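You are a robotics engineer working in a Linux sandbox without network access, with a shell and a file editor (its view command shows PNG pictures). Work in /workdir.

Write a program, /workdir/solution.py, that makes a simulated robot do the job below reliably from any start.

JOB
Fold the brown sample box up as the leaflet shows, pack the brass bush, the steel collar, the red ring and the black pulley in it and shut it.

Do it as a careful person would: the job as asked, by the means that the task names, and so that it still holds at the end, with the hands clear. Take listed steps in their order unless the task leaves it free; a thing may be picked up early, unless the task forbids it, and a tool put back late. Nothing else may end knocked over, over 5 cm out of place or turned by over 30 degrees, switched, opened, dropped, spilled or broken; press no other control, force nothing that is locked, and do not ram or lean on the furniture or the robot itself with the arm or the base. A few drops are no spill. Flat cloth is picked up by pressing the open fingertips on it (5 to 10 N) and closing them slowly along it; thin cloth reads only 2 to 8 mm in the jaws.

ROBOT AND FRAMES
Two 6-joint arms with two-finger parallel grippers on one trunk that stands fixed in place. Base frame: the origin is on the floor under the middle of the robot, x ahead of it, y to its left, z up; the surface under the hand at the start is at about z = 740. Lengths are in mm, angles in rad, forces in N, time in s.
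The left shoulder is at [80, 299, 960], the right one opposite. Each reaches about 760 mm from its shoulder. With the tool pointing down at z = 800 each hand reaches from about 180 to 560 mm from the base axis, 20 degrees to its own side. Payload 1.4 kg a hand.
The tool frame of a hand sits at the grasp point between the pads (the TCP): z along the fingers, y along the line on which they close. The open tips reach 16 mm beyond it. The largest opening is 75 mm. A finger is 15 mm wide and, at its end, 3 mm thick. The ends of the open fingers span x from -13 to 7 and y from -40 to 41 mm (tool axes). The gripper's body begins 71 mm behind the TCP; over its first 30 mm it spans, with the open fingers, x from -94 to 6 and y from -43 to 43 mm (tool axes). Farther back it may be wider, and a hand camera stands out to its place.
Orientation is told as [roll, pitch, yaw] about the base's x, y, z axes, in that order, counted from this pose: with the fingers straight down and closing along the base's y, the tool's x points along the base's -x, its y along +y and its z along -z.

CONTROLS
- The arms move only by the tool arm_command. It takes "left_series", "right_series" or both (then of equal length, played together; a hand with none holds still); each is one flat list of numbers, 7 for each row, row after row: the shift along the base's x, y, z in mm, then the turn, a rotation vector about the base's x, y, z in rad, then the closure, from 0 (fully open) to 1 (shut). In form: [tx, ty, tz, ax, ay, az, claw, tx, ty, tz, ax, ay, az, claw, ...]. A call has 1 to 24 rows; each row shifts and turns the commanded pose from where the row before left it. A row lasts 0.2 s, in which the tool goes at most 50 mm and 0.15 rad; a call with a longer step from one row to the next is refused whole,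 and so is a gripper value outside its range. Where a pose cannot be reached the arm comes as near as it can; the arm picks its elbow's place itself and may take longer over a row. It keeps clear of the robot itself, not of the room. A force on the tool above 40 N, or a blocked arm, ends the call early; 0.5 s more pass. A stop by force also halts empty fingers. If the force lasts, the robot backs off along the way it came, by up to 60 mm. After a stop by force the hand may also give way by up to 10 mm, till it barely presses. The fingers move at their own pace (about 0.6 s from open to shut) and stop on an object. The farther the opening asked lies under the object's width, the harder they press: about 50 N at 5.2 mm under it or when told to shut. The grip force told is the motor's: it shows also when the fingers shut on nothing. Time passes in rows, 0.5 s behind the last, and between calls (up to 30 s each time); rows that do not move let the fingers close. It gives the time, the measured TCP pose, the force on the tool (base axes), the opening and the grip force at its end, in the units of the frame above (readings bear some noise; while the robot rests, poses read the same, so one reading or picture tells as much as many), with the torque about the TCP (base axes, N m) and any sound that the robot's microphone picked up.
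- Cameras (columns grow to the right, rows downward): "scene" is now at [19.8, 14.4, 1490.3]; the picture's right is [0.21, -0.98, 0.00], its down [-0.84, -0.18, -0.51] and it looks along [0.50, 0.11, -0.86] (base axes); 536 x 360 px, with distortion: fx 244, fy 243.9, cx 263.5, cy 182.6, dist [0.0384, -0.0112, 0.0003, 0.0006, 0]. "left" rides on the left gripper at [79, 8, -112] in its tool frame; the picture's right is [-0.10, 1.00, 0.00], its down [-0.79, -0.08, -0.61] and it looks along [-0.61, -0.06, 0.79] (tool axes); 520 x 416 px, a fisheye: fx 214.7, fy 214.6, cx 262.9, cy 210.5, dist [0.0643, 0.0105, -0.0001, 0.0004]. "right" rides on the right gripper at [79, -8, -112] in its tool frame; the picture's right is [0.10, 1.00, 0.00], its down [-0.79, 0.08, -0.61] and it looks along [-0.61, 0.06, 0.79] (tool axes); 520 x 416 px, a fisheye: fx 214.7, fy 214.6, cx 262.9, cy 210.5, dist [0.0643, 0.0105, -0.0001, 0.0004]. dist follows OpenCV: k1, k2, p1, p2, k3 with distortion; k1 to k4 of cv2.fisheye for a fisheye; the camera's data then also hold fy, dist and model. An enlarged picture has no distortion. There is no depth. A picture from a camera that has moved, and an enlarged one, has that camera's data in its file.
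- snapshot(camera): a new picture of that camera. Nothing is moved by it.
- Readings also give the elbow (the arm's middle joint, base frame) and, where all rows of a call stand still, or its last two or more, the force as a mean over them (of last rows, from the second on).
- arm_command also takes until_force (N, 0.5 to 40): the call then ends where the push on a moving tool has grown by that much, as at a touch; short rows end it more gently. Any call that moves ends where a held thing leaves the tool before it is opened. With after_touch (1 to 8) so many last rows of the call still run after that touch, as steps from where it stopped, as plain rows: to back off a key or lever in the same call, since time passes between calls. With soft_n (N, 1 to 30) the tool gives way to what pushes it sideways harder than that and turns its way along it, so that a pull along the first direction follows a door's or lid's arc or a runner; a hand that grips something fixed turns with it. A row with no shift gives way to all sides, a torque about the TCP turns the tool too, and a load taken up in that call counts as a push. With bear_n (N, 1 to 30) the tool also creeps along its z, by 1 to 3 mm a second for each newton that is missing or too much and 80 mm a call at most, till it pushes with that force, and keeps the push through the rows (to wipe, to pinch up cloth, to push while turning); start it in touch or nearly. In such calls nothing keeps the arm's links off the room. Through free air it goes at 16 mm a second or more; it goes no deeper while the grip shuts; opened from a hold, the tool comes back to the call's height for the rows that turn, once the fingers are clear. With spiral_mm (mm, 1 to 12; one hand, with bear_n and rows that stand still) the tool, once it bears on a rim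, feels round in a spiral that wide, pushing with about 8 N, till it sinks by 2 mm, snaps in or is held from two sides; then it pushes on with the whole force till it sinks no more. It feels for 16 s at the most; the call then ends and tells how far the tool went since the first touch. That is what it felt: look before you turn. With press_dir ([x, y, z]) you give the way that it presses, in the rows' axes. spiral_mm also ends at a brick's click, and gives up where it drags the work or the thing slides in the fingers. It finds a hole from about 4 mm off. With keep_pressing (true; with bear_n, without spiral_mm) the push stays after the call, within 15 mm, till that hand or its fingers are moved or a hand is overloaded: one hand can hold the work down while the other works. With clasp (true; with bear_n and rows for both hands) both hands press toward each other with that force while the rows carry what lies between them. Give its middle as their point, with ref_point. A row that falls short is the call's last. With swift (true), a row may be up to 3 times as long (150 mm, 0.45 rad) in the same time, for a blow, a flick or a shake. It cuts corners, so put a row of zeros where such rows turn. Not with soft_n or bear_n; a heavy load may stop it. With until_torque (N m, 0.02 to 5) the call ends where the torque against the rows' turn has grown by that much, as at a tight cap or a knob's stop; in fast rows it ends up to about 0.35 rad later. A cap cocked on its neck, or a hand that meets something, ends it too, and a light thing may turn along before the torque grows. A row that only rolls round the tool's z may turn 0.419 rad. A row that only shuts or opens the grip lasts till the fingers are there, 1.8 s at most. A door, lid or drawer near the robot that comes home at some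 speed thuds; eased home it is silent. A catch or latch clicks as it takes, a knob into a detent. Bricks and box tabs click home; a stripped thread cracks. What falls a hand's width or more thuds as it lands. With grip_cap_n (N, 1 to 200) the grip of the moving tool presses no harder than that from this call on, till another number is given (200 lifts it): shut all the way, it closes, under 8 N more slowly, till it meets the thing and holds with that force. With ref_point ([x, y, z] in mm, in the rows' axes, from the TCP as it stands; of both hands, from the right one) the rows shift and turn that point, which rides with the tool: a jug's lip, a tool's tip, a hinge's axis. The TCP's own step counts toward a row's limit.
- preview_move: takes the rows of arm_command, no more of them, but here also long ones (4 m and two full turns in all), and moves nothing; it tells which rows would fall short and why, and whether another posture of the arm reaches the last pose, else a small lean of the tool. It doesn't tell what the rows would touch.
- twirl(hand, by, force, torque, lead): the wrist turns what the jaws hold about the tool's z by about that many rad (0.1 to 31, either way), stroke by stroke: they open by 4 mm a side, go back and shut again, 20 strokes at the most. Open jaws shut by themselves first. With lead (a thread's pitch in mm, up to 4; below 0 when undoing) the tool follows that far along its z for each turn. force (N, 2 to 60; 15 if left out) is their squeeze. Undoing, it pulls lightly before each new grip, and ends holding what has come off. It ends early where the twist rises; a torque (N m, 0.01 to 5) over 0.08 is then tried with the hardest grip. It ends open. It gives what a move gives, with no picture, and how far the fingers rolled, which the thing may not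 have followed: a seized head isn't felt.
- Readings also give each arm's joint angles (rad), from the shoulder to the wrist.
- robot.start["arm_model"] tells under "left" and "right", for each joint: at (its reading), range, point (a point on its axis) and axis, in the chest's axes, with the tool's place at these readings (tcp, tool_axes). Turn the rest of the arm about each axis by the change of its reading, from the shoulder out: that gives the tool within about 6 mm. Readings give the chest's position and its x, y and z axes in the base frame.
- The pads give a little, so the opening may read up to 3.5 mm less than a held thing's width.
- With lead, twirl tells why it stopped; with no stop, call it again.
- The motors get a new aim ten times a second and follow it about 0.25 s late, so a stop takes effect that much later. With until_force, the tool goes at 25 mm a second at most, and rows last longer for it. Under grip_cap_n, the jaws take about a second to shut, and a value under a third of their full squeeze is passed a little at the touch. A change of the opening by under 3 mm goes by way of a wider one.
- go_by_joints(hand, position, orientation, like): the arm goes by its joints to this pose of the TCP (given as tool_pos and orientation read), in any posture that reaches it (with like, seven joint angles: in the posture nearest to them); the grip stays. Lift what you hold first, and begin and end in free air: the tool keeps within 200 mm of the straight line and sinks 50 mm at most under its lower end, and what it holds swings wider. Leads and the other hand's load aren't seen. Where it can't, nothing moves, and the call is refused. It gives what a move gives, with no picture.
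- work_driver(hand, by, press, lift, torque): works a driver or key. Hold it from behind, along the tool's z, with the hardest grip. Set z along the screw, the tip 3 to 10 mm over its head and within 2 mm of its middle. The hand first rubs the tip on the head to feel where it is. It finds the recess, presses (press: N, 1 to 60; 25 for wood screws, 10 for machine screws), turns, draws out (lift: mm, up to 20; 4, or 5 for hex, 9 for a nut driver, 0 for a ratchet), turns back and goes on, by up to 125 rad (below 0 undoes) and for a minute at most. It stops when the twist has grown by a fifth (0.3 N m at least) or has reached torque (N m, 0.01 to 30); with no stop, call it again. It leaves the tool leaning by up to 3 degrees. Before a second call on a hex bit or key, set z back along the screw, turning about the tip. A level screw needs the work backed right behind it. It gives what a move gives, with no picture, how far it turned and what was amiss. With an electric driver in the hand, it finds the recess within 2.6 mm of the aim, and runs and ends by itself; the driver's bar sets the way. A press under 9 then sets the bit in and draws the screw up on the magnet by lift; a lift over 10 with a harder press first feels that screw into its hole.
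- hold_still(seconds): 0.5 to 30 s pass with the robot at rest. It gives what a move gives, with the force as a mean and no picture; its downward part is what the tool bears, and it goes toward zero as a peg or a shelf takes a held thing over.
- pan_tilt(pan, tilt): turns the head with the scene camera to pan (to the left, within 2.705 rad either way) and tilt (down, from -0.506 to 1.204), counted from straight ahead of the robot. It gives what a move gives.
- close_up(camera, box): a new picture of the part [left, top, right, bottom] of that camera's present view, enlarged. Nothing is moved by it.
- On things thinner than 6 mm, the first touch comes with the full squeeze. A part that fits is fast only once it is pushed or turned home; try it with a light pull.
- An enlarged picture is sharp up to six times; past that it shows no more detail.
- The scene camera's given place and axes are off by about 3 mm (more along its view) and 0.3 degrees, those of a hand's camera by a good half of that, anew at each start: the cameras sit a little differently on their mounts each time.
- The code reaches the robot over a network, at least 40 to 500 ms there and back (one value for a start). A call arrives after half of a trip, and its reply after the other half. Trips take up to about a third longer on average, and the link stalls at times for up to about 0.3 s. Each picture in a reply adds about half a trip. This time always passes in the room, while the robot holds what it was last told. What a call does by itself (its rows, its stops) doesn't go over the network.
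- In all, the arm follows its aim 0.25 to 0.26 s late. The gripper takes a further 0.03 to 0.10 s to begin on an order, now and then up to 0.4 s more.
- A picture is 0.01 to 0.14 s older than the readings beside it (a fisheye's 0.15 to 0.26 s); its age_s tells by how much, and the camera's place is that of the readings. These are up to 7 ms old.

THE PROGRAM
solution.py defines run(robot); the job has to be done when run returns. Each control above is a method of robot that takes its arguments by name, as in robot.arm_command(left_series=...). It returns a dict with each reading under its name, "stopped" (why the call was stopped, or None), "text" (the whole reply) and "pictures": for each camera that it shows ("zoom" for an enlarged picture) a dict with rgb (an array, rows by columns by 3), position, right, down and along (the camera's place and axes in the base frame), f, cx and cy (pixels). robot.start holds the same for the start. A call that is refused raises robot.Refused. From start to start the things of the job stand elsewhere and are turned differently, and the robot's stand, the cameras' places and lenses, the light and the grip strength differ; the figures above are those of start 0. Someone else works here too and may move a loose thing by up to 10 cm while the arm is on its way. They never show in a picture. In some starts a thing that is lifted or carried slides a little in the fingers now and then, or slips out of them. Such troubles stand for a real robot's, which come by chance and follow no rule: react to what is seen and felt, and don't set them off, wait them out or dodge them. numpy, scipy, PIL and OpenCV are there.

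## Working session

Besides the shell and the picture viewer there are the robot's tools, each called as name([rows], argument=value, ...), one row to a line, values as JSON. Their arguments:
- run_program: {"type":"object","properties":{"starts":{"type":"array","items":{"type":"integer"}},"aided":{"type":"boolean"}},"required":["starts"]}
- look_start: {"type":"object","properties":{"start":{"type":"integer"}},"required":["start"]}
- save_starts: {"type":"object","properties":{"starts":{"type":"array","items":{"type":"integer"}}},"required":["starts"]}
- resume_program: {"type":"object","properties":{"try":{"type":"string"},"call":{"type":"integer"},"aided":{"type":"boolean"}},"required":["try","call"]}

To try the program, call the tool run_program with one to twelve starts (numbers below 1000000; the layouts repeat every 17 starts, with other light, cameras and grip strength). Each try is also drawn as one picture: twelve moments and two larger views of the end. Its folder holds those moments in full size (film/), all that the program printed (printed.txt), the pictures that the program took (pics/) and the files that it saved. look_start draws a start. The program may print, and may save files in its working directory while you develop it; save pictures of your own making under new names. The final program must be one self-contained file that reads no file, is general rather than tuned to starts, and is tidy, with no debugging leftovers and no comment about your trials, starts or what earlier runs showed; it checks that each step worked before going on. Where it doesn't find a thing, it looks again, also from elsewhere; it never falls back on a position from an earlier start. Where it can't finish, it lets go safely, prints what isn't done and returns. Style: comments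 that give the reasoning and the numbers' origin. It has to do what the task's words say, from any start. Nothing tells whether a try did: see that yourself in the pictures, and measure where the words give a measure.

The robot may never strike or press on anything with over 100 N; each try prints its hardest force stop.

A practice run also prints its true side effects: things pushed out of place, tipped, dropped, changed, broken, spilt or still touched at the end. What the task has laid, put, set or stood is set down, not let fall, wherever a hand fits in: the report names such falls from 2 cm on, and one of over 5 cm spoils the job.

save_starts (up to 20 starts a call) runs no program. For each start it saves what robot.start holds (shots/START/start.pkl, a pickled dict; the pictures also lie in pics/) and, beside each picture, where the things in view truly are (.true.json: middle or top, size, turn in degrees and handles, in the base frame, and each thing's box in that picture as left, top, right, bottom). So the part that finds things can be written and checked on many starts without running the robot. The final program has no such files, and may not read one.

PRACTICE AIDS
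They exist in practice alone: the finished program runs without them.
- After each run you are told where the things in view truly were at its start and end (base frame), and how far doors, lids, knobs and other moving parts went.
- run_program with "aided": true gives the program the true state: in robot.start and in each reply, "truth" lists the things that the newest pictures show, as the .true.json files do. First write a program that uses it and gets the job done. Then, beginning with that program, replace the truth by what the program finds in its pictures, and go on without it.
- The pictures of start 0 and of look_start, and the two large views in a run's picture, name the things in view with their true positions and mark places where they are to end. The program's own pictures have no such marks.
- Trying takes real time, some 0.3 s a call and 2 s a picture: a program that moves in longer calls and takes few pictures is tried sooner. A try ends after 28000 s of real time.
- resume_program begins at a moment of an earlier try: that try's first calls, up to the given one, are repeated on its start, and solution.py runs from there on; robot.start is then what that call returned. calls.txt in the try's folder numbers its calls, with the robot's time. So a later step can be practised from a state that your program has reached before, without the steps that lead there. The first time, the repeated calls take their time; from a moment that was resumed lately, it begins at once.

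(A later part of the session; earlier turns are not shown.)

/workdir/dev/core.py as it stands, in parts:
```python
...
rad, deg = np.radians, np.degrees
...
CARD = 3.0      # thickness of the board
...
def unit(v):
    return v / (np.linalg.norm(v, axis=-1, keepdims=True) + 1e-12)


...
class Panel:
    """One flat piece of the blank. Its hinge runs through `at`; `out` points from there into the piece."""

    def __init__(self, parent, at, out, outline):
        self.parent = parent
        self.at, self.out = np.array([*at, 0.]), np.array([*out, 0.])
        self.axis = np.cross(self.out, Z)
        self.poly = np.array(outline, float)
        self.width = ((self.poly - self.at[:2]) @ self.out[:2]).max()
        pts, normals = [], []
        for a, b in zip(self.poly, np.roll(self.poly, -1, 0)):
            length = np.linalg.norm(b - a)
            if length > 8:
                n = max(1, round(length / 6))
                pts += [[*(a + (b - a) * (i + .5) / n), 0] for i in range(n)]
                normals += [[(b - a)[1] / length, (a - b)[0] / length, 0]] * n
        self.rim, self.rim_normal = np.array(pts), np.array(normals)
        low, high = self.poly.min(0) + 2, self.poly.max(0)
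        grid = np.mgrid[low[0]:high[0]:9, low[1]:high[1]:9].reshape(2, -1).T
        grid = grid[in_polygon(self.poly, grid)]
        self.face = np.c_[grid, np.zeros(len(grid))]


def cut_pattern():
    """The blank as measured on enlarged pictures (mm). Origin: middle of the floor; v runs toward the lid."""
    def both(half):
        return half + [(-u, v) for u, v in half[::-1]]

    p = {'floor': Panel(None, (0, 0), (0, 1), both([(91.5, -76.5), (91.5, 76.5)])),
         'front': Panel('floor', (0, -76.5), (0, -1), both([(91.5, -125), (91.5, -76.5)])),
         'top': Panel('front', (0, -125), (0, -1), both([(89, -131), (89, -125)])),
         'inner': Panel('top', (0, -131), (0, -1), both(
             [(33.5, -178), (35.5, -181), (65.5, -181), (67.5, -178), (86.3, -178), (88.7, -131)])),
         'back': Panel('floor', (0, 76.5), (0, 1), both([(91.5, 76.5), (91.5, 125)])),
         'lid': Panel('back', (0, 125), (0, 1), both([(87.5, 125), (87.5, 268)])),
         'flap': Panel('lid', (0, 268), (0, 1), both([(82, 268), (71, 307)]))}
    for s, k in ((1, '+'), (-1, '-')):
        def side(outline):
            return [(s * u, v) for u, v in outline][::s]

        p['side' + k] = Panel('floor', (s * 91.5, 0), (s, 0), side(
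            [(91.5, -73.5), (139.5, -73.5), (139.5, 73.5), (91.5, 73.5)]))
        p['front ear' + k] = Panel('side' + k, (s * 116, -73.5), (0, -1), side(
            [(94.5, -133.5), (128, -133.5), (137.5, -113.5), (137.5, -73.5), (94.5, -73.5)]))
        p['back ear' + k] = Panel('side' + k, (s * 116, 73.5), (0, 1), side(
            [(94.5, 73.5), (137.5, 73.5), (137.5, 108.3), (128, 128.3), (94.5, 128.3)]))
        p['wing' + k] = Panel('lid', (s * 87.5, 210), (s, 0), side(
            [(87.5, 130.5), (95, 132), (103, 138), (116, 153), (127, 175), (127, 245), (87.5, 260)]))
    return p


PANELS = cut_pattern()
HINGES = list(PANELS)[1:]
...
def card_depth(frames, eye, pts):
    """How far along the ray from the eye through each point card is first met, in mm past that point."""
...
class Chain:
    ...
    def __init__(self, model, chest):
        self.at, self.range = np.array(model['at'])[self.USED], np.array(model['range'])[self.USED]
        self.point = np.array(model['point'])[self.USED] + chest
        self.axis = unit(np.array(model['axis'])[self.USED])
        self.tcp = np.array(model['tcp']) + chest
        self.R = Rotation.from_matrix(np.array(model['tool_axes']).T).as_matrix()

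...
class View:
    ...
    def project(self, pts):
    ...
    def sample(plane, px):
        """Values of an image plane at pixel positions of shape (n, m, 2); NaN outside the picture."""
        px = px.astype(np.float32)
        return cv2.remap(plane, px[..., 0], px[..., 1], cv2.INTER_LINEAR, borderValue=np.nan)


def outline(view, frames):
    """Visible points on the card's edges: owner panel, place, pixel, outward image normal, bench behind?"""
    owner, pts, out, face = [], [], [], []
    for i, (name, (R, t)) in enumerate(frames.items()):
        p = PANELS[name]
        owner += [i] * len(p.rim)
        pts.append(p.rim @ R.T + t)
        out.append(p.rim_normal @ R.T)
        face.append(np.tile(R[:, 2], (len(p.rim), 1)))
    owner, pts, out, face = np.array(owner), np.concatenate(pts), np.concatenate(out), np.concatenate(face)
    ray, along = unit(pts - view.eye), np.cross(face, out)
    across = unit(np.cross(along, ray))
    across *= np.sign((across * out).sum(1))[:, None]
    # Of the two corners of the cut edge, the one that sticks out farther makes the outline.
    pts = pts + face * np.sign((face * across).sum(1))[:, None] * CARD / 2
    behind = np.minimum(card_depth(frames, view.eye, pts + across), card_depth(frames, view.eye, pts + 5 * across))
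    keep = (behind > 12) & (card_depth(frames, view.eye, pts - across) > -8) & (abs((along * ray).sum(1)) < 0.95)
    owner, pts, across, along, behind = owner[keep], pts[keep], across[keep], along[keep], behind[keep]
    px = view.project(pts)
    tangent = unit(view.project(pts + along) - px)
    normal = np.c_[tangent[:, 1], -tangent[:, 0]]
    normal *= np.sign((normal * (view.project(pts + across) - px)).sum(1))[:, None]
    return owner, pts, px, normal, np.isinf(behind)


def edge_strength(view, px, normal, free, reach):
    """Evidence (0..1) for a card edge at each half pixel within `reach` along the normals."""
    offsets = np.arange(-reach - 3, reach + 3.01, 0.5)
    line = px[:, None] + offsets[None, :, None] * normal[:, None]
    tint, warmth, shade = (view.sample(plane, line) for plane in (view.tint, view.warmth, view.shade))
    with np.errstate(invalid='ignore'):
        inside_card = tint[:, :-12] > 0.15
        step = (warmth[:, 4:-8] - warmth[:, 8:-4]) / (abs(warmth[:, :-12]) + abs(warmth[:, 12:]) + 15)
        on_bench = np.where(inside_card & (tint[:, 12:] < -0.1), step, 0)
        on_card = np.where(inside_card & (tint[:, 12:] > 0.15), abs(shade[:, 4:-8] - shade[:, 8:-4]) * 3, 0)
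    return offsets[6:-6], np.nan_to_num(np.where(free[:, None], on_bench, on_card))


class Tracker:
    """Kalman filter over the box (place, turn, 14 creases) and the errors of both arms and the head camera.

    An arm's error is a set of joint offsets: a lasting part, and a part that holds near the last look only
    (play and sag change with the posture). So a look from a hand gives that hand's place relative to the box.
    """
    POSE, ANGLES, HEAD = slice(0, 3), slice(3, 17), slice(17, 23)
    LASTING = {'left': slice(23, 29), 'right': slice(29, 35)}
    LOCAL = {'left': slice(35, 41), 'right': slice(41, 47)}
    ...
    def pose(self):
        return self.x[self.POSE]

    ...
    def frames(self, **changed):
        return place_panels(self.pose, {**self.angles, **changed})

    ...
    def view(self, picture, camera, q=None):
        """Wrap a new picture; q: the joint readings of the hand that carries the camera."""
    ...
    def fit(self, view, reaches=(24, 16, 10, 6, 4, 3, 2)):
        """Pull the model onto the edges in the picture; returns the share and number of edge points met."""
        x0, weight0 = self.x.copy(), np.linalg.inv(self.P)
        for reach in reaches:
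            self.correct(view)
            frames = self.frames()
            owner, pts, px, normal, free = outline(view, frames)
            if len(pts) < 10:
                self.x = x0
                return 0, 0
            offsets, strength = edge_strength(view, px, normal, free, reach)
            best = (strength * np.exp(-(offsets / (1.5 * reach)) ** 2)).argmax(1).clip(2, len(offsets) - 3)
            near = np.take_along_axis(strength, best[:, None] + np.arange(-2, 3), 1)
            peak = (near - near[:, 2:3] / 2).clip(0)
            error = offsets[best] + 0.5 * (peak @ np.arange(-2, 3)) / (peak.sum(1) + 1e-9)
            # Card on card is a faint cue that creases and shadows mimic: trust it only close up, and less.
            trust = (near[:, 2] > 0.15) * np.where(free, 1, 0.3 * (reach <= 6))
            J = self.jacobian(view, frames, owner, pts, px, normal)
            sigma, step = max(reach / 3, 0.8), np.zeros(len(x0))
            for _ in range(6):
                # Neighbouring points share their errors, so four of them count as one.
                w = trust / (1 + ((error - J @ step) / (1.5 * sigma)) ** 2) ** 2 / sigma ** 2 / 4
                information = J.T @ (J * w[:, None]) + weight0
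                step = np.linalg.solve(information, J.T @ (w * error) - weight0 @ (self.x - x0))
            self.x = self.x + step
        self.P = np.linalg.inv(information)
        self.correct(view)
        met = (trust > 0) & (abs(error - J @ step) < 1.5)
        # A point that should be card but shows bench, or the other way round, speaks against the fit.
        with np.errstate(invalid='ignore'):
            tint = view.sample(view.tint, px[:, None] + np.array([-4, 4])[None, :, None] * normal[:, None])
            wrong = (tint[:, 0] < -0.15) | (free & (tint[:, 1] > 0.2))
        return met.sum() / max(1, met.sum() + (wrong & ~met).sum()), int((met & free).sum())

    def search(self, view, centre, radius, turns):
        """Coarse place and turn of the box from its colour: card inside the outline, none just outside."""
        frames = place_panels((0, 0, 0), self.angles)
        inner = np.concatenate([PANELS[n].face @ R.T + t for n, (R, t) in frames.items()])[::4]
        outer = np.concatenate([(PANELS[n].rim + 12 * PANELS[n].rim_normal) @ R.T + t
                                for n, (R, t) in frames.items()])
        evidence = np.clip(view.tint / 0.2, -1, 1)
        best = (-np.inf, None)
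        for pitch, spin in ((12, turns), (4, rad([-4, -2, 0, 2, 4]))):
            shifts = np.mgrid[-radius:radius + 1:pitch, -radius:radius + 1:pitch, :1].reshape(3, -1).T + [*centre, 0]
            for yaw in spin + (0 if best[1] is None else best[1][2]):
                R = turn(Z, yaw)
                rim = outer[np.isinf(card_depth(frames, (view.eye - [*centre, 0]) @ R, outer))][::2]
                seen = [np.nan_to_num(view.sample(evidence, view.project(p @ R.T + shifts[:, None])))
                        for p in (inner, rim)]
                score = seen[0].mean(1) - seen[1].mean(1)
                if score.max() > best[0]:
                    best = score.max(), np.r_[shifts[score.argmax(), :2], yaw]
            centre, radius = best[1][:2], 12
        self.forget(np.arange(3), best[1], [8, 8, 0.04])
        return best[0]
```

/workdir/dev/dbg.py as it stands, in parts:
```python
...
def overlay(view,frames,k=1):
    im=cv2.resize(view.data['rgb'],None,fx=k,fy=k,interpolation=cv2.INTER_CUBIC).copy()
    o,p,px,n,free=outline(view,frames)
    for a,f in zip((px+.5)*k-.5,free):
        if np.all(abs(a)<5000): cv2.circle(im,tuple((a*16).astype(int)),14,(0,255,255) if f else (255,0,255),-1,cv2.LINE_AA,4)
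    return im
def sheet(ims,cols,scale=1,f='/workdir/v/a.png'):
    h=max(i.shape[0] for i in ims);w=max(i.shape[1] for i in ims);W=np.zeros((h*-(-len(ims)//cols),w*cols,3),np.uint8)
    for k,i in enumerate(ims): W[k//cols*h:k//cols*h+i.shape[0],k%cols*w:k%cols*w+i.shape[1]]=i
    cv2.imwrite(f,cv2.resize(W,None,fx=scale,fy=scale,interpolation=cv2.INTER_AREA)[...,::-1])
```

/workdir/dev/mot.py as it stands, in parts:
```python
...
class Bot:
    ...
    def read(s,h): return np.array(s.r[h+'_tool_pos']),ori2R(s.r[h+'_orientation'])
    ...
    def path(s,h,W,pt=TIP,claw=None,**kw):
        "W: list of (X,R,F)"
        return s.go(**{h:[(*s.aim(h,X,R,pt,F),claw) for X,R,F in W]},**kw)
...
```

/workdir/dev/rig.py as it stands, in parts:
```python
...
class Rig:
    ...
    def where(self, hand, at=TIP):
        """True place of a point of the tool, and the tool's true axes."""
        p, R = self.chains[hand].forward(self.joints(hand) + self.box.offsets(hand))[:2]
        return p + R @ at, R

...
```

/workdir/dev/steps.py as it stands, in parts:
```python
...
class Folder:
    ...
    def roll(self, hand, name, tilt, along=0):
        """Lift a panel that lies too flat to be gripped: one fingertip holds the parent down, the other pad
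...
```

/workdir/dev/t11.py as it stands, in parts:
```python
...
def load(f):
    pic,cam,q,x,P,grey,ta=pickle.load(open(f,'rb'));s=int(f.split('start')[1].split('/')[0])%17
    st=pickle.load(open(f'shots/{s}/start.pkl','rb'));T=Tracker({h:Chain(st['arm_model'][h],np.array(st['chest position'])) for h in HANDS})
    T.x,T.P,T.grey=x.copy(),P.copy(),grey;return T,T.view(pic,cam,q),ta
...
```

```bash
cd /workdir/dev; cat steps.py
```

```text
from rig import *

# ---------------------------------------------------------------- folding

KEPT, MOST = 0.56, 77.0   # a crease keeps this share of a fold held for some seconds, and at most this angle
CREASE_MOMENT = 250.0     # N mm that a long crease resists with


def polar(r, degrees):
    return r * np.array([np.cos(rad(degrees)), np.sin(rad(degrees))])


class Crease:
    """The upright plane across a crease whose parent lies on the bench, and a gripper that closes within it.

    Points are (outward, up) from the crease. The gripper's tilt is in degrees, body inward positive. The hand
    camera is on the side `camera` along the crease, and the body may be pitched that way to gain reach.
    """

    def __init__(self, rig, name, camera, along=0, pitch=0):
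        panel, (R, t) = PANELS[name], rig.box.frames()['floor']
        self.out, self.axis, self.width = R @ panel.out, R @ panel.axis, panel.width
        x = self.axis * np.sign(self.axis @ camera)
        self.origin = R @ panel.at + t + along * x
        self.upright = turn(np.cross(Z, x), rad(pitch)) @ np.c_[x, np.cross(-Z, x), -Z]
        self.outer = np.sign(self.upright[:, 1] @ self.out)
        self.corner = 6 * min(1, pitch / 5)

    def point(self, outward, up):
        return self.origin + outward * self.out + up * Z

    def tool(self, tilt):
        return turn(self.axis, rad(tilt)) @ self.upright

    def tip(self, outward):
        """The lowest corner of a fingertip that is so far outward of the gripper's middle."""
        return np.array([self.corner, self.outer * outward, 16])


class Folder:
    def __init__(self, rig):
        self.rig, self.box = rig, rig.box

    def find_box(self):
        rig, box = self.rig, self.box
        view = box.view(rig.reply['pictures']['scene'], 'scene')
        box.search(view, (410, 0), 240, rad(np.arange(0, 360, 8)))
        box.fit(view, (6, 4, 3, 2))
        for hand in HANDS:
            box.fit(box.view(rig.reply['pictures'][hand], hand, rig.joints(hand)))
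        lid_right = np.cos(box.pose[2]) < 0
        self.lead, self.rear = HANDS if lid_right else HANDS[::-1]
        self.far, self.near = '-+' if lid_right else '+-'
        grid = np.mgrid[150:420:2, -400:401:20, :1].transpose(1, 2, 3, 0)[:, :, 0] + TABLE * Z
        tint = np.nan_to_num(view.sample(view.tint, view.project(grid)))
        self.edge = grid[np.argmax((tint < -0.17).mean(1) > 0.25), 0, 0]
        self.station = np.array([max(self.edge + 105, 345.), 110 if lid_right else -110, np.pi if lid_right else 0])

    @staticmethod
    def own(hand):
        return Y if hand == 'left' else -Y

    def on_box(self, u, v, z, pose=None):
        pose = self.box.pose if pose is None else pose
        return np.array([*pose[:2], TABLE]) + turn(Z, pose[2]) @ [u, v, z]

    def park(self, *hands):
        self.rig.move({h: self.rig.route(h, 290 * X + 320 * self.own(h) + 900 * Z, DOWN, clear=130) for h in hands})

    def drag(self):
        rig, box = self.rig, self.box
        toward = np.cos(box.pose[2])
        u = np.clip((390 - box.pose[0]) / toward, -55, 55)
        spots = {self.lead: (u, -140), self.rear: (u, 230)}
        tools = {h: leaning(0, 25, 90 * self.own(h)[1]) for h in HANDS}

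        def aims(z, pose=None, force=None):
            return {h: rig.aim(h, self.on_box(*spots[h], z, pose), tools[h], force=force and force(h)) for h in HANDS}

        rig.move({h: rig.route(h, self.on_box(*spots[h], 30), tools[h], opening=0) for h in HANDS})
        for h in HANDS:
            rig.learn_lag(h)
        rig.look(self.lead)
        rig.look(self.rear)
        rig.move({h: [a] for h, a in aims(12).items()}, step=12)
        rig.move({h: [a] for h, a in aims(3, force=lambda h: -6 * Z).items()}, step=4)
        for _ in range(3):
            start = box.pose.copy()
            gap = self.station - start
            gap[2] = (gap[2] + np.pi) % (2 * np.pi) - np.pi
            if np.hypot(*gap[:2]) < 8 and abs(gap[2]) < 0.035:
                break
            before = sum(rig.where(h)[0] for h in HANDS), rig.where('left')[0] - rig.where('right')[0]
            way = [aims(3, start + gap * k, lambda h: 4.5 * unit(self.on_box(*spots[h], 0, self.station)
                                                                 - self.on_box(*spots[h], 0)) - 6 * Z)
                   for k in np.linspace(0, 1, 5)]
            rig.move({h: [a[h] for a in way] for h in HANDS}, step=15)
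            line = rig.where('left')[0] - rig.where('right')[0]
            spin = np.arctan2(np.cross(before[1], line)[2], before[1] @ line)
            middle = sum(rig.where(h)[0] for h in HANDS) / 2
            centre = middle + turn(Z, spin) @ (self.on_box(0, 0, 0) - before[0] / 2)
            box.forget(np.arange(3), [*centre[:2], start[2] + spin], [6, 6, 0.03])
            rig.look(self.lead)
        rig.move({h: [aims(3, force=lambda h: -3 * Z)[h], aims(50)[h]] for h in HANDS}, step=15)

    def across(self, hand, name, poses, along=0):
        """The way of standing over a crease that reaches all (outward, up, tilt) with the least pitch."""
        lengthwise = name[-1] in '+-'
        for pitch in (0, 10, 20, 30, 38):
            how = dict(camera=self.own(hand) if lengthwise else -X, along=along, pitch=pitch)
            c = Crease(self.rig, name, **how)
            if self.rig.reaches(hand, [(c.point(r, z), c.tool(tilt)) for r, z, tilt in poses]):
                return how
        raise Trouble(f'the {hand} hand does not reach the {name}')

    def bend(self, name):
        angles = self.box.angles
        return angles[name] + (angles['top'] if name == 'inner' else 0)

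    def expect(self, name, angle, spread=10):
        for n in (('top', 'inner') if name == 'inner' else (name,)):
            self.box.set_angle(n, angle / (1 + (name == 'inner')), spread)

    def roll(self, hand, name, tilt, along=0):
        """Lift a panel that lies too flat to be gripped: one fingertip holds the parent down, the other pad
        squeezes the panel's edge, and the hand rocks over the first tip."""
        rig, rest = self.rig, max(0, self.bend(name))
        flat, width = rest < 4, 47 if name == 'inner' else PANELS[name].width
        inside = 66 - width if flat else 4 + 8 * (name == 'inner')
        press = (23 if flat else 12) * -Z
        span = inside + polar(width, rest)[0]
        opening = min(75, span + 9)
        how = self.across(hand, name, [(30, 25, -3), (5, 15, tilt)], along)
        c = Crease(rig, name, **how)
        rig.travel(hand, c.point(-inside, 22 + polar(width, rest)[1]), c.tool(-3), c.tip(-opening / 2), opening)
        rig.look(hand)
        c = Crease(rig, name, **how)

        def on_tip(a, w, force=None, moment=0, up=1.5, opening=None):
            return rig.aim(hand, c.point(-inside, up), c.tool(a), c.tip(-w / 2), force, moment * c.axis, opening)

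        rig.settle(hand, c.point(-inside, 10), c.tool(-3), c.tip(-opening / 2))
        rig.move({hand: [on_tip(-3, opening, -4 * Z)]}, step=3)
        rig.move({hand: [on_tip(-3, span, 0.8 * press, -150)]}, step=10)
        rig.grip(hand, 0, grip_cap_n=8)
        rig.report(hand, name, 'shut')
        try:
            w = rig.width(hand)
            way = [on_tip(a, w, press, CREASE_MOMENT * min(1, (a + 3) / 12)) for a in np.linspace(0, tilt, 5)]
            rig.move({hand: way}, step=10, spin=0.04 if flat else 0.07, grip_cap_n=15)
            rig.report(hand, name, 'tilted')
            rig.wait(1.5)
            rig.report(hand, name, 'held')
        except Trouble:
            tilt = 0
        w = min(75, rig.width(hand) + 14)
        rig.move({hand: [on_tip(tilt, w - 14, -5 * Z, CREASE_MOMENT / 2)]}, step=20)
        rig.grip(hand, w, grip_cap_n=200)
        rig.move({hand: [on_tip(0.6 * tilt, w, up=12), on_tip(0, w, up=55)]}, step=20)
        self.expect(name, max(rest, KEPT * (rest + 1.25 * tilt) - 3))
        self.box.loosen(5, 0.03)
        rig.look(hand)

    def take_hold(self, hand, name, how, tilt):
        """Straddle a raised panel and shut on it, which brings it into line with the fingers.
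        Returns how far from the crease the fingertips hold it."""
        rig, width = self.rig, 47 if name == 'inner' else PANELS[name].width

        def plan():
            deep, out = polar(width, 90 + tilt - self.bend(name))
            r = max(width - 28, (2 + (out + 6) * np.sin(rad(-tilt))) / np.cos(rad(tilt)))
            inner = min(0, r * out / deep - 10)
            return r, inner, out + 7

        def aim(r, out, force=None, opening=None):
            c = Crease(rig, name, **how)
            point = c.point(*(polar(r, 90 + tilt) + polar(out, tilt)))
            return point, c.tool(tilt), c.tip(0)

        r, inner, outer = plan()
        opening = outer - inner + 4
        rig.travel(hand, *aim(width + 12, outer - opening / 2), opening)
        rig.look(hand)
        r, inner, outer = plan()
        rig.settle(hand, *aim(width + 2, outer - opening / 2), tries=1)
        rig.move({hand: [rig.aim(hand, *aim(r, outer - opening / 2))]}, step=8)
        rig.move({hand: [rig.aim(hand, *aim(r, 0), -2 * Z, opening=0)]}, step=4)
        rig.grip(hand, 0)
        rig.report(hand, name, 'pinched')
        if rig.width(hand) < 1:
            raise Trouble(f'the {name} is not between the fingers')
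        return r

    def overfold(self, hand, name, along=0):
        rig, top = self.rig, 137
        tilt = np.clip(self.bend(name) + 36 - 90, -45, 0)
        how = self.across(hand, name, [(25, 45, tilt), (-15, 15, top - 90)], along)
        r = self.take_hold(hand, name, how, tilt)
        c = Crease(rig, name, **how)

        def at(angle, load, r=r, opening=None):
            return rig.aim(hand, c.point(*polar(r, angle)), c.tool(angle - 90), c.tip(0), -5 * load * Z,
                           CREASE_MOMENT * load * c.axis, opening)

        rig.move({hand: [at(a, 1) for a in np.linspace(90 + tilt, top, 5)]}, step=12, spin=0.09)
        rig.report(hand, name, 'over')
        rig.wait(3)
        rig.move({hand: [at(110, 0.6), at(90, 0.3)]}, step=15)
        rig.grip(hand, 40)
        rig.move({hand: [at(90, 0, 70)]}, step=20)
        self.expect(name, MOST)
        self.box.loosen(5, 0.03)
        rig.look(hand)

    def stand_up(self, hand, name, along=0):
        for _ in range(7):
            rest = self.bend(name)
            if rest > 72:
                return
            if rest > 30:
                self.overfold(hand, name, along)
            else:
                self.roll(hand, name, 16 if rest < 4 else 50, along)
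        raise Trouble(f'the {name} does not stay up')

    def hold_down(self, hand, v, force=16):
        rig = self.rig
        R = turn(Z, self.box.pose[2] - self.station[2]) @ DOWN
        rig.travel(hand, self.on_box(0, v, 30) - 15 * X, R, opening=75)
        rig.look(hand)
        spot = self.on_box(0, v, 3) - 15 * X
        rig.move({hand: [rig.aim(hand, spot + 9 * Z, R)]}, step=12)
        rig.move({hand: [rig.aim(hand, spot, R, force=-4 * Z)]}, step=4)
        rig.move({hand: [rig.aim(hand, spot, R, force=-force * Z)]}, step=12)

    def let_go(self, hand):
        point, R = self.rig.where(hand)
        self.rig.move({hand: [self.rig.aim(hand, point, R, force=-3 * Z), self.rig.aim(hand, point + 40 * Z, R)]},
                      step=20)

    def push_ear(self, hand, name, top=150):
        """Sweep an ear round its crease with the shut fingertips, 20 mm below its upper edge."""
        rig, ear, side = self.rig, PANELS[name], PANELS[name].parent
        own = self.own(hand)
        spot = np.array([np.sign(ear.at[0]) * 137.5, ear.at[1] + 36 * ear.out[1], 0])

        def beside(angle, gap=0, up=0):
            R, t = self.box.frames(**{name: angle})[name]
            inward = unit(R[:, 2] * [1, 1, 0])
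            # Cut at that depth, the pitched fingers measure 28 mm along the box and 12 mm across it.
            half = 14 * abs(inward[1]) + 6 * abs(inward[0])
            point = R @ spot + t - inward * (half + CARD / 2 + gap)
            return np.array([*point[:2], TABLE + 47 + up]), inward

        start, at = self.box.angles[name], np.array([-8, 0, 0.])
        for pitch in (22, 30, 38):
            R = leaning(-90 * own[1], pitch, 90 * own[1])
            if rig.reaches(hand, [(beside(a, 14)[0], R, at) for a in (start, 60)]):
                break
        rig.travel(hand, beside(start, 14, 40)[0], R, at, 0, clear=80)
        rig.look(hand)

        def push(angle, force, **where):
            point, inward = beside(angle, **where)
            return rig.aim(hand, point, R, at, force * inward)

        rig.move({hand: [push(start, 0, gap=14)]}, step=12)
        rig.move({hand: [push(a, 2.5) for a in np.linspace(start, top, 9)]}, step=9)
        rig.report(hand, name, 'pushed')
        rig.wait(3)
        rig.report(hand, name, 'held')
        rig.move({hand: [push(120, 1), push(95, 0.5), push(72, 0, up=5), push(72, 0, up=50)]}, step=15)
        self.box.set_angle(name, min(MOST, KEPT * top), 12)
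        self.box.set_angle(side, self.box.angles[side], 4)
        self.box.loosen(4, 0.03)
        rig.look(hand)
```

```bash
cd /workdir/dev; cat dbg.py lg.sh last.sh m.py t11.py geo.py; ls ../runs; ls ../v; cat ../solution.py; ls ../shots; ls ../shots/0
```

```text
from core import *
def overlay(view,frames,k=1):
    im=cv2.resize(view.data['rgb'],None,fx=k,fy=k,interpolation=cv2.INTER_CUBIC).copy()
    o,p,px,n,free=outline(view,frames)
    for a,f in zip((px+.5)*k-.5,free):
        if np.all(abs(a)<5000): cv2.circle(im,tuple((a*16).astype(int)),14,(0,255,255) if f else (255,0,255),-1,cv2.LINE_AA,4)
    return im
def sheet(ims,cols,scale=1,f='/workdir/v/a.png'):
    h=max(i.shape[0] for i in ims);w=max(i.shape[1] for i in ims);W=np.zeros((h*-(-len(ims)//cols),w*cols,3),np.uint8)
    for k,i in enumerate(ims): W[k//cols*h:k//cols*h+i.shape[0],k%cols*w:k%cols*w+i.shape[1]]=i
    cv2.imwrite(f,cv2.resize(W,None,fx=scale,fy=scale,interpolation=cv2.INTER_AREA)[...,::-1])
#!/bin/bash
# lg.sh run [grep-pattern] [width]
for d in /workdir/runs/$1*; do echo "#### $d"; grep -E "${2:-.}" $d/log.txt | sed 's/  look //; s/ z[0-2] tilt0//' | cut -c1-${3:-200}; done
#!/bin/bash
# last.sh start cols scale nlog npics
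d=$(ls -d /workdir/runs/*start${1:-0} | tail -1); echo $d; cat $d/log.txt | tail -n ${4:-40} | cut -c1-500
python3 /workdir/dev/m.py ${2:-3} ${3:-1} $(ls $d/ov*.png | tail -n ${5:-12})
# montage: m.py cols scale files...
import sys
from PIL import Image, ImageDraw
cols=int(sys.argv[1]);sc=float(sys.argv[2]);fs=sys.argv[3:]
ims=[Image.open(f).convert('RGB') for f in fs]
ims=[i.resize((int(i.size[0]*sc),int(i.size[1]*sc)),Image.LANCZOS) for i in ims]
w=max(i.size[0] for i in ims);h=max(i.size[1] for i in ims)
W=Image.new('RGB',(w*cols,h*((len(ims)+cols-1)//cols)))
for k,i in enumerate(ims):
    ImageDraw.Draw(i).text((3,3),fs[k].split('/')[-1][:-4],fill=(255,255,0));W.paste(i,((k%cols)*w,(k//cols)*h))
W.save('/workdir/v/a.png')
import sys,pickle,glob;sys.path.insert(0,'dev')
from dbg import *
def load(f):
    pic,cam,q,x,P,grey,ta=pickle.load(open(f,'rb'));s=int(f.split('start')[1].split('/')[0])%17
    st=pickle.load(open(f'shots/{s}/start.pkl','rb'));T=Tracker({h:Chain(st['arm_model'][h],np.array(st['chest position'])) for h in HANDS})
    T.x,T.P,T.grey=x.copy(),P.copy(),grey;return T,T.view(pic,cam,q),ta
if __name__=='__main__':
    ims=[]
    for f in ('runs/028_start0/view002.pkl','runs/028_start11/view002.pkl','runs/028_start14/view013.pkl','runs/028_start14/view012.pkl','runs/028_start11/view013.pkl'):
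        try: T,v,ta=load(f)
        except FileNotFoundError: continue
        print(T.fit(v));R,t=T.frames()['floor']
        g=np.mgrid[-95:-55:.25,-100:100:.25].transpose(1,2,0)[...,::-1];p=np.concatenate([g,np.full(g.shape[:2]+(1,),1.5)],2)@R.T+t
        px=v.project(p);im=np.nan_to_num(v.sample(v.rgb,px)).astype(np.uint8).copy();m=(v.sample(v.tint,px)<.08)&(g[...,1]>-78)&(abs(g[...,0])<80)
        for s in (1,-1):
            k=m&(g[...,0]*s>0)
            if k.sum(): print(np.percentile(g[k],[1,99],axis=0).T.ravel().round(1))
        ims.append(im)
    sheet(ims,2,1)
import numpy as np
from scipy.spatial import cKDTree
from kin import *
def _box(x0,x1,y0,y1,z0,z1,d=12):
    g=np.stack(np.meshgrid(*[np.linspace(a,b,max(2,int(np.ceil(abs(b-a)/d))+1)) for a,b in((x0,x1),(y0,y1),(z0,z1))],indexing='ij'),-1)
    m=np.ones(g.shape[:3],bool);m[1:-1,1:-1,1:-1]=False
    return g[m]
def cloud(w):
    P=[]
    for s in (1,-1):
        for z in (16,10,4,-2,-9,-17,-25,-33,-42,-50,-58):
            xl=np.interp(-z,[-16,9,33,50],[-6,-28,-50,-94]);th=np.interp(-z,[-16,8,46],[2.5,6.5,27])
            for x in np.linspace(xl,6,max(2,int((6-xl)/10)+1)):
                P+=[(x,s*w/2,z),(x,s*(w/2+th),z)]
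    P=[np.array(P),_box(-94,6,-45,45,-83,-58),_box(6,95,-12,12,-128,-110),_box(62,98,-22,22,-130,-98)]
    a=np.arange(12)*np.pi/6
    for z in range(-95,-200,-15): P.append(np.c_[-44.5+32*np.cos(a),32*np.sin(a),np.full(12,z)])
    return np.concatenate(P)
def hand(p,R,w): return cloud(w)@R.T+p
def gap(a,b): return cKDTree(a).query(b)[0].min()
from boxm import PAN,frames,inside
def _fill(n):
    p=PAN[n]['poly'];lo,hi=p.min(0),p.max(0)
    g=np.stack(np.meshgrid(np.arange(lo[0]+1,hi[0],7),np.arange(lo[1]+1,hi[1],7)),-1).reshape(-1,2)
    e=np.concatenate([np.linspace(a,b,int(np.linalg.norm(b-a)/6)+2) for a,b in zip(p,np.roll(p,-1,0))])
    g=np.r_[g[inside(p,g)],e];return np.c_[g,np.zeros(len(g))]
FILL={n:_fill(n) for n in PAN}
def panels(pose,ang,names):
    F=frames(pose,ang);return np.concatenate([FILL[n]@F[n][0].T+F[n][1] for n in names])
002_start0
003_start0
004_start0
005_start0
005_start10
006_start0
007_start0
008_start0
009_start0
010_start0
011_start0
012_start0
013_start0
014_start0
015_start0
016_start0
017_start0
018_start0
019_start0
020_start0
021_start0
022_start0
023_start0
024_start10
024_start2
024_start8
025_start10
025_start2
025_start8
026_start2
027_start2
028_start0
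028_start11
028_start14
028_start9
029_start15
a.png
b.png
import sys
sys.path.insert(0,'/workdir/dev')
from lab import *
from steps import *
@guarded
def run(g,j):
    h='left'
    g.travel(h,np.array([350,150,800.]),leaning(-90),opening=70);j.park('right')
    def ok(name,xc,yc,pitch,r,z,tilt,F,w):
        g.box.x[:3]=xc,yc,np.pi;c=Crease(g,name,Y,25,pitch)
        try: a=g.aim(h,c.point(r,z),c.tool(tilt),c.tip(-w/2),-F*Z)
        except Trouble: return 'r'
        p,R=g.sent[h];t=g.robot.preview_move(left_series=[float(x) for x in (*(a[0]-p),*to_vector(a[1]@R.T),1-w/75)])['text']
        if not hasattr(g,'shown') and 'body' in t: g.shown=1;log(t[:400])
        return 'B' if 'body' in t else 's' if 'short by' in t else '.'
    for name,tests in (('side+',dict(R1=(-18,1.5,-3,23,70),R2=(-10,1.5,55,18,50),Phov=(30,60,-22,0,45),P=(-15,15,47,5,0))),('side-',dict(R1=(-18,1.5,-3,23,70),R2=(-10,1.5,55,18,50),Phov=(30,60,-18,0,45),P=(-15,15,47,5,0)))):
        for tag,t in tests.items():
            log(name,tag,*['p%d '%p+''.join(ok(name,xc,110,p,*t) for xc in range(315,421,15)) for p in (0,15,30)])
0
1
10
11
12
13
14
15
16
2
3
4
5
6
7
8
9
pics
start.pkl
```

View /workdir/start0/pics/000_scene.png

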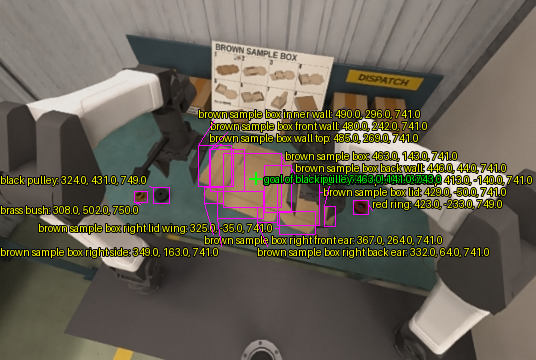

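```bash
cd /workdir
cat runs/028_start9/log.txt | cut -c1-200 | head -30; ls runs/028_start9; python3 dev/m.py 4 0.7 $(ls runs/028_start9/ov*.png | head -12)
```

```text
edge 252.0 #0 t0 box 444,134,178 (true 445,135,178 z1 tilt0) 
  look left 0.99 186 #2 t8 box 449,134,178 (true 445,135,178 z1 tilt0) 
  look right 0.99 203 #3 t8 box 448,134,178 (true 445,135,178 z1 tilt0) 
  look left 0.85 73 #7 t14 box 339,114,182 (true 353,114,181 z2 tilt0) 
  look left 0.66 96 #9 t17 box 388,116,176 (true 374,116,180 z2 tilt0) 
  look left 0.93 76 #11 t20 box 337,118,184 (true 349,118,183 z2 tilt0) 
== dragged #13 t25 box 337,118,184 (true 349,120,183 z2 tilt0) 
  look left 0.53 50 #15 t28 box 346,118,183 (true 349,120,183 z2 tilt0) 
    20 shut side- w62.9 g6 F [-1.1 -0.3 15. ] M [0.4 4.3 0.2] 
    21 tilted side- w24.5 g0 F [-1.1 -1.7 18.6] M [-0.8  1.8  0.1] 
    22 held side- w0.0 g2 F [-2.2 -1.2 16.9] M [-0.9 -0.3 -0.3] 
  look left 0.86 56 #26 t48 box 350,121,184 (true 348,120,184 z2 tilt0) s-=2(0)
  look left 0.80 61 #28 t50 box 352,121,184 (true 348,120,184 z2 tilt0) 
    33 shut side- w63.2 g10 F [ 0.4 -0.3 16.5] M [-0.2  5.5 -0.2] 
    34 tilted side- w40.8 g0 F [-0.5 -0.2 20. ] M [-0.4  3.8 -0.6] 
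    35 held side- w7.1 g0 F [-1.5 -1.1 21.3] M [-0.4  0.6 -0.3] 
  look left 0.91 51 #39 t70 box 354,122,184 (true 351,118,185 z2 tilt0) s-=4(0)
  look left 0.78 60 #41 t71 box 356,121,184 (true 351,118,185 z2 tilt0) 
    46 shut side- w0.0 g40 F [-0.8  0.1  7.2] M [ 0.1  0.2 -0.1] 
    47 tilted side- w0.0 g41 F [2.1 0.3 9.8] M [ 0.  -0.9  0. ] 
    48 held side- w0.0 g40 F [ 3.1 -0.3  8.8] M [ 0.7 -0.8  0. ] 
  look left 0.03 3 #52 t91 box 356,119,184 (true 313,106,188 z2 tilt0) s-=34(-0)
  look left 0.43 40 #54 t94 box 351,118,186 (true 313,106,188 z2 tilt0) s-=41(-0)
    58 pinched side- w0.0 g44 F [ 1.   0.4 -0.6] M [ 0.2  0.1 -0.1] 
    try: f(g,job)
  File "solution.py", line 8, in run
    for k in (j.far,j.near): j.stand_up(j.lead,'side'+k,25);log('== side',g.state())
  File "/workdir/dev/steps.py", line 221, in stand_up
    self.overfold(hand, name, along)
  File "/workdir/dev/steps.py", line 198, in overfold
calls.txt
film
film.png
log.txt
ov002.png
ov003.png
ov007.png
ov009.png
ov011.png
ov015.png
ov026.png
ov028.png
ov039.png
ov041.png
ov052.png
ov054.png
pics
printed.txt
solution.py
state.pkl
view002.pkl
view003.pkl
view007.pkl
view009.pkl
view011.pkl
view015.pkl
view026.pkl
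view028.pkl
view039.pkl
view041.pkl
view052.pkl
view054.pkl
```

View /workdir/v/a.png

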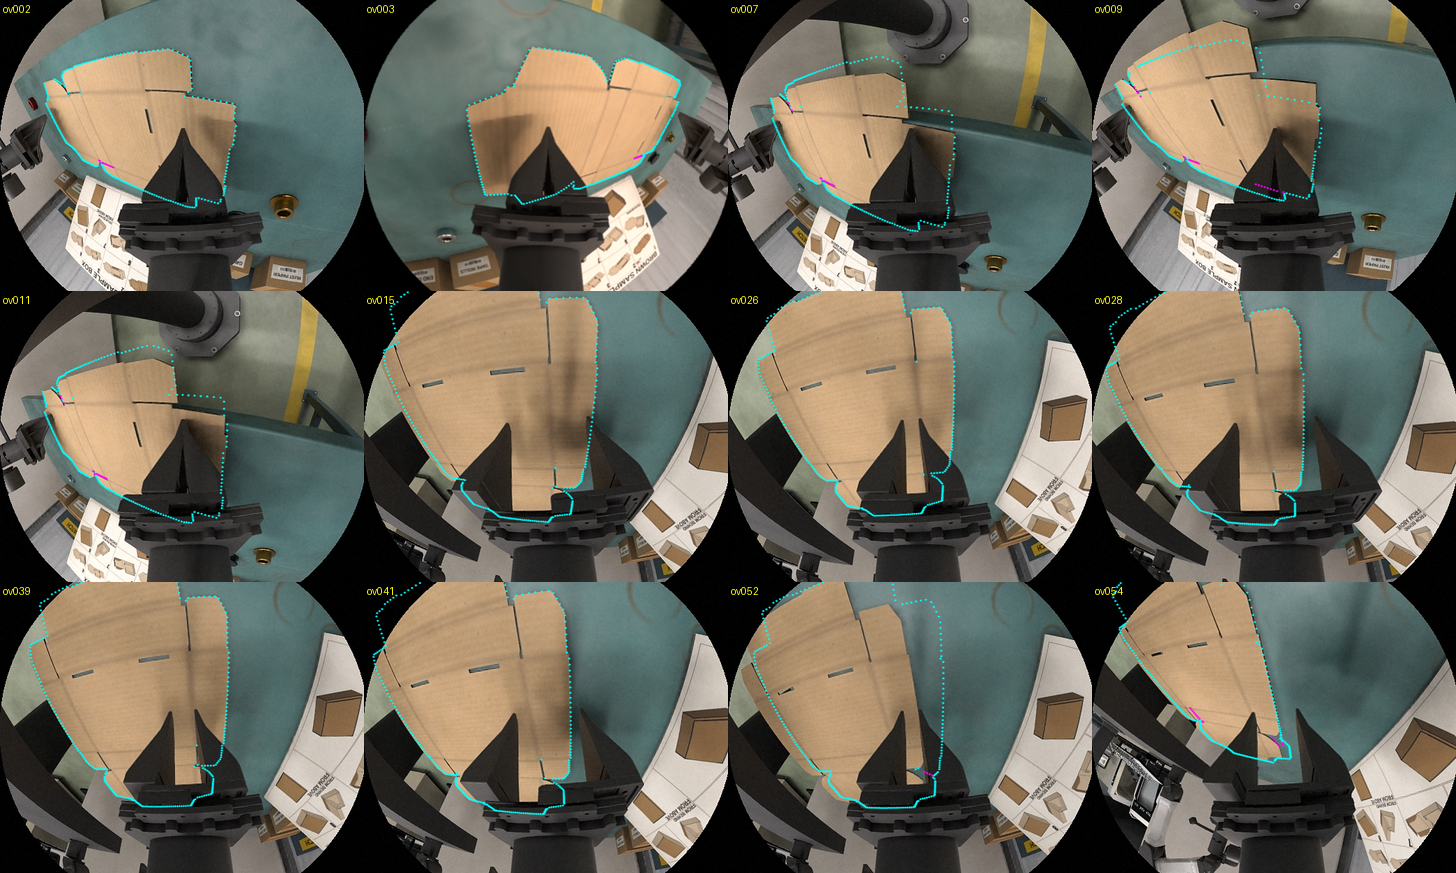

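```bash
cd /workdir; python3 - <<'E'
import re
s=open('dev/core.py').read()
s=s.replace('''    def __init__(self, parent, at, out, outline):''','''    def __init__(self, parent, at, out, outline, slots=()):''')
s=s.replace('''        pts, normals = [], []
        for a, b in zip(self.poly, np.roll(self.poly, -1, 0)):
            length = np.linalg.norm(b - a)
            if length > 8:
                n = max(1, round(length / 6))
                pts += [[*(a + (b - a) * (i + .5) / n), 0] for i in range(n)]
                normals += [[(b - a)[1] / length, (a - b)[0] / length, 0]] * n
        self.rim, self.rim_normal = np.array(pts), np.array(normals)
''','''        pts, normals, in_slot = [], [], []
        for k, ring in enumerate([self.poly, *map(np.array, slots)]):
            for a, b in zip(ring, np.roll(ring, -1, 0)):
                length = np.linalg.norm(b - a)
                n = max(1, round(length / 6)) if length > 8 or k else 0
                pts += [[*(a + (b - a) * (i + .5) / n), 0] for i in range(n)]
                normals += [[(b - a)[1] / length, (a - b)[0] / length, 0]] * n
                in_slot += [k > 0] * n
        self.rim, self.rim_normal, self.in_slot = np.array(pts), np.array(normals), np.array(in_slot)
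''')
s=s.replace('''    p = {'floor': Panel(None, (0, 0), (0, 1), both([(91.5, -76.5), (91.5, 76.5)])),''','''    slots = [[(u, -72.7), (u, -68.3), (u + 37, -68.3), (u + 37, -72.7)] for u in (-69, 32)]
    p = {'floor': Panel(None, (0, 0), (0, 1), both([(91.5, -76.5), (91.5, 76.5)]), slots),''')
a=s.index('def outline(view, frames):');b=s.index('class Tracker:')
s=s[:a]+'''FREE, ON_CARD, SLOT = range(3)   # what lies behind an edge: the room, more card, the inside of a slot


def outline(view, frames):
    """Visible points on the card's edges: owner panel, place, pixel, outward image normal, kind of edge."""
    owner = np.concatenate([[i] * len(p.rim) for i, p in enumerate(PANELS.values())])
    slot = np.concatenate([p.in_slot for p in PANELS.values()])
    pts = np.concatenate([PANELS[n].rim @ R.T + t for n, (R, t) in frames.items()])
    out = np.concatenate([PANELS[n].rim_normal @ R.T for n, (R, t) in frames.items()])
    face = np.array([R[:, 2] for R, t in frames.values()])[owner]
    ray, along = unit(pts - view.eye), np.cross(face, out)
    across = unit(np.cross(along, ray))
    across *= np.sign((across * out).sum(1))[:, None]
    # Of the two corners of the cut edge, the one that sticks out farther makes the outline.
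    pts = pts + face * np.where(slot, 1, np.sign((face * across).sum(1)))[:, None] * CARD / 2
    behind = np.minimum(card_depth(frames, view.eye, pts + across), card_depth(frames, view.eye, pts + 5 * across))
    keep = ((behind > np.where(slot, -8, 12)) & (card_depth(frames, view.eye, pts - across) > -8)
            & (abs((along * ray).sum(1)) < 0.95) & (~slot | (np.linalg.norm(pts - view.eye, axis=1) < 1.3 * view.data['f'])))
    kind = np.where(slot, SLOT, np.where(np.isinf(behind), FREE, ON_CARD))
    owner, pts, across, along, kind = (a[keep] for a in (owner, pts, across, along, kind))
    px = view.project(pts)
    tangent = unit(view.project(pts + along) - px)
    normal = np.c_[tangent[:, 1], -tangent[:, 0]]
    normal *= np.sign((normal * (view.project(pts + across) - px)).sum(1))[:, None]
    return owner, pts, px, normal, kind


def edge_strength(view, px, normal, kind, reach):
    """Evidence (0..1) for a card edge at each half pixel within `reach` along the normals."""
    offsets = np.arange(-reach - 3, reach + 3.01, 0.5)
    line = px[:, None] + offsets[None, :, None] * normal[:, None]
    tint, warmth, shade = (view.sample(plane, line) for plane in (view.tint, view.warmth, view.shade))
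    with np.errstate(invalid='ignore'):
        inside, beyond, darker = tint[:, :-12] > 0.15, tint[:, 12:], shade[:, 4:-8] - shade[:, 8:-4]
        # The robot is dark grey: an edge against it is its own outline, not the card's.
        room = (beyond < -0.1) | ((beyond < 0.12) & (shade[:, :-12] - shade[:, 12:] < 0.8))
        step = (warmth[:, 4:-8] - warmth[:, 8:-4]) / (abs(warmth[:, :-12]) + abs(warmth[:, 12:]) + 15)
        evidence = np.choose(kind[:, None], [step * room, abs(darker) * 3 * (beyond > 0.15), darker.clip(0, 0.7)])
    return offsets[6:-6], np.nan_to_num(evidence * inside)


'''+s[b:]
s=s.replace('''            owner, pts, px, normal, free = outline(view, frames)''','''            owner, pts, px, normal, kind = outline(view, frames)''')
s=s.replace('''edge_strength(view, px, normal, free, reach)
            best''','''edge_strength(view, px, normal, kind, reach)
            best''')
s=s.replace('''np.where(free, 1, 0.3 * (reach <= 6))''','''np.choose(kind, [1, 0.3 * (reach <= 6), 0.6 * (reach <= 10)])''')
s=s.replace('''            wrong = (tint[:, 0] < -0.15) | (free & (tint[:, 1] > 0.2))
        return met.sum() / max(1, met.sum() + (wrong & ~met).sum()), int((met & free).sum())''','''            wrong = (kind != SLOT) & (tint[:, 0] < -0.15) | (kind == FREE) & (tint[:, 1] > 0.2)
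        return met.sum() / max(1, met.sum() + (wrong & ~met).sum()), int((met & (kind != ON_CARD)).sum())''')
s=s.replace('''        outer = np.concatenate([(PANELS[n].rim + 12 * PANELS[n].rim_normal) @ R.T + t''','''        outer = np.concatenate([(PANELS[n].rim + 12 * PANELS[n].rim_normal) @ R.T + t''')
open('dev/core.py','w').write(s)
s=open('dev/dbg.py').read()
s=s.replace("(0,255,255) if f else (255,0,255)","[(0,255,255),(255,0,255),(255,255,0)][f]")
open('dev/dbg.py','w').write(s)
E
cat > dev/t12.py <<'E'
import sys,glob;sys.path.insert(0,'dev')
from t11 import *
# usage: t12.py cols scale files...   replays fits
ims=[]
for f in sys.argv[3:]:
    T,v,ta=load(f);r=T.fit(v);A=T.angles
    print(f[5:],'%.2f %d'%r,T.pose[:2].round(),round(deg(T.pose[2])),' '.join(f"{n}={A[n]:.0f}({ta.get(n,0):.0f})" for n in HINGES if abs(A[n]-ta.get(n,0))>2.5))
    ims.append(overlay(v,T.frames()))
sheet(ims,int(sys.argv[1]),float(sys.argv[2]))
E
python3 dev/t12.py 4 .7 runs/028_start9/view0{07,09,11,15,26,28,39,52}.pkl
```

```text
028_start9/view007.pkl 0.98 169 [349. 115.] 180 
028_start9/view009.pkl 0.99 199 [378. 115.] 178 
028_start9/view011.pkl 0.98 170 [346. 118.] 182 
028_start9/view015.pkl 0.98 113 [352. 118.] 183 
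028_start9/view026.pkl 0.99 153 [353. 122.] 184 
028_start9/view028.pkl 0.99 128 [354. 121.] 184 
028_start9/view039.pkl 0.98 154 [357. 120.] 184 
028_start9/view052.pkl 0.88 128 [336. 112.] 187 side-=28(-0)
```

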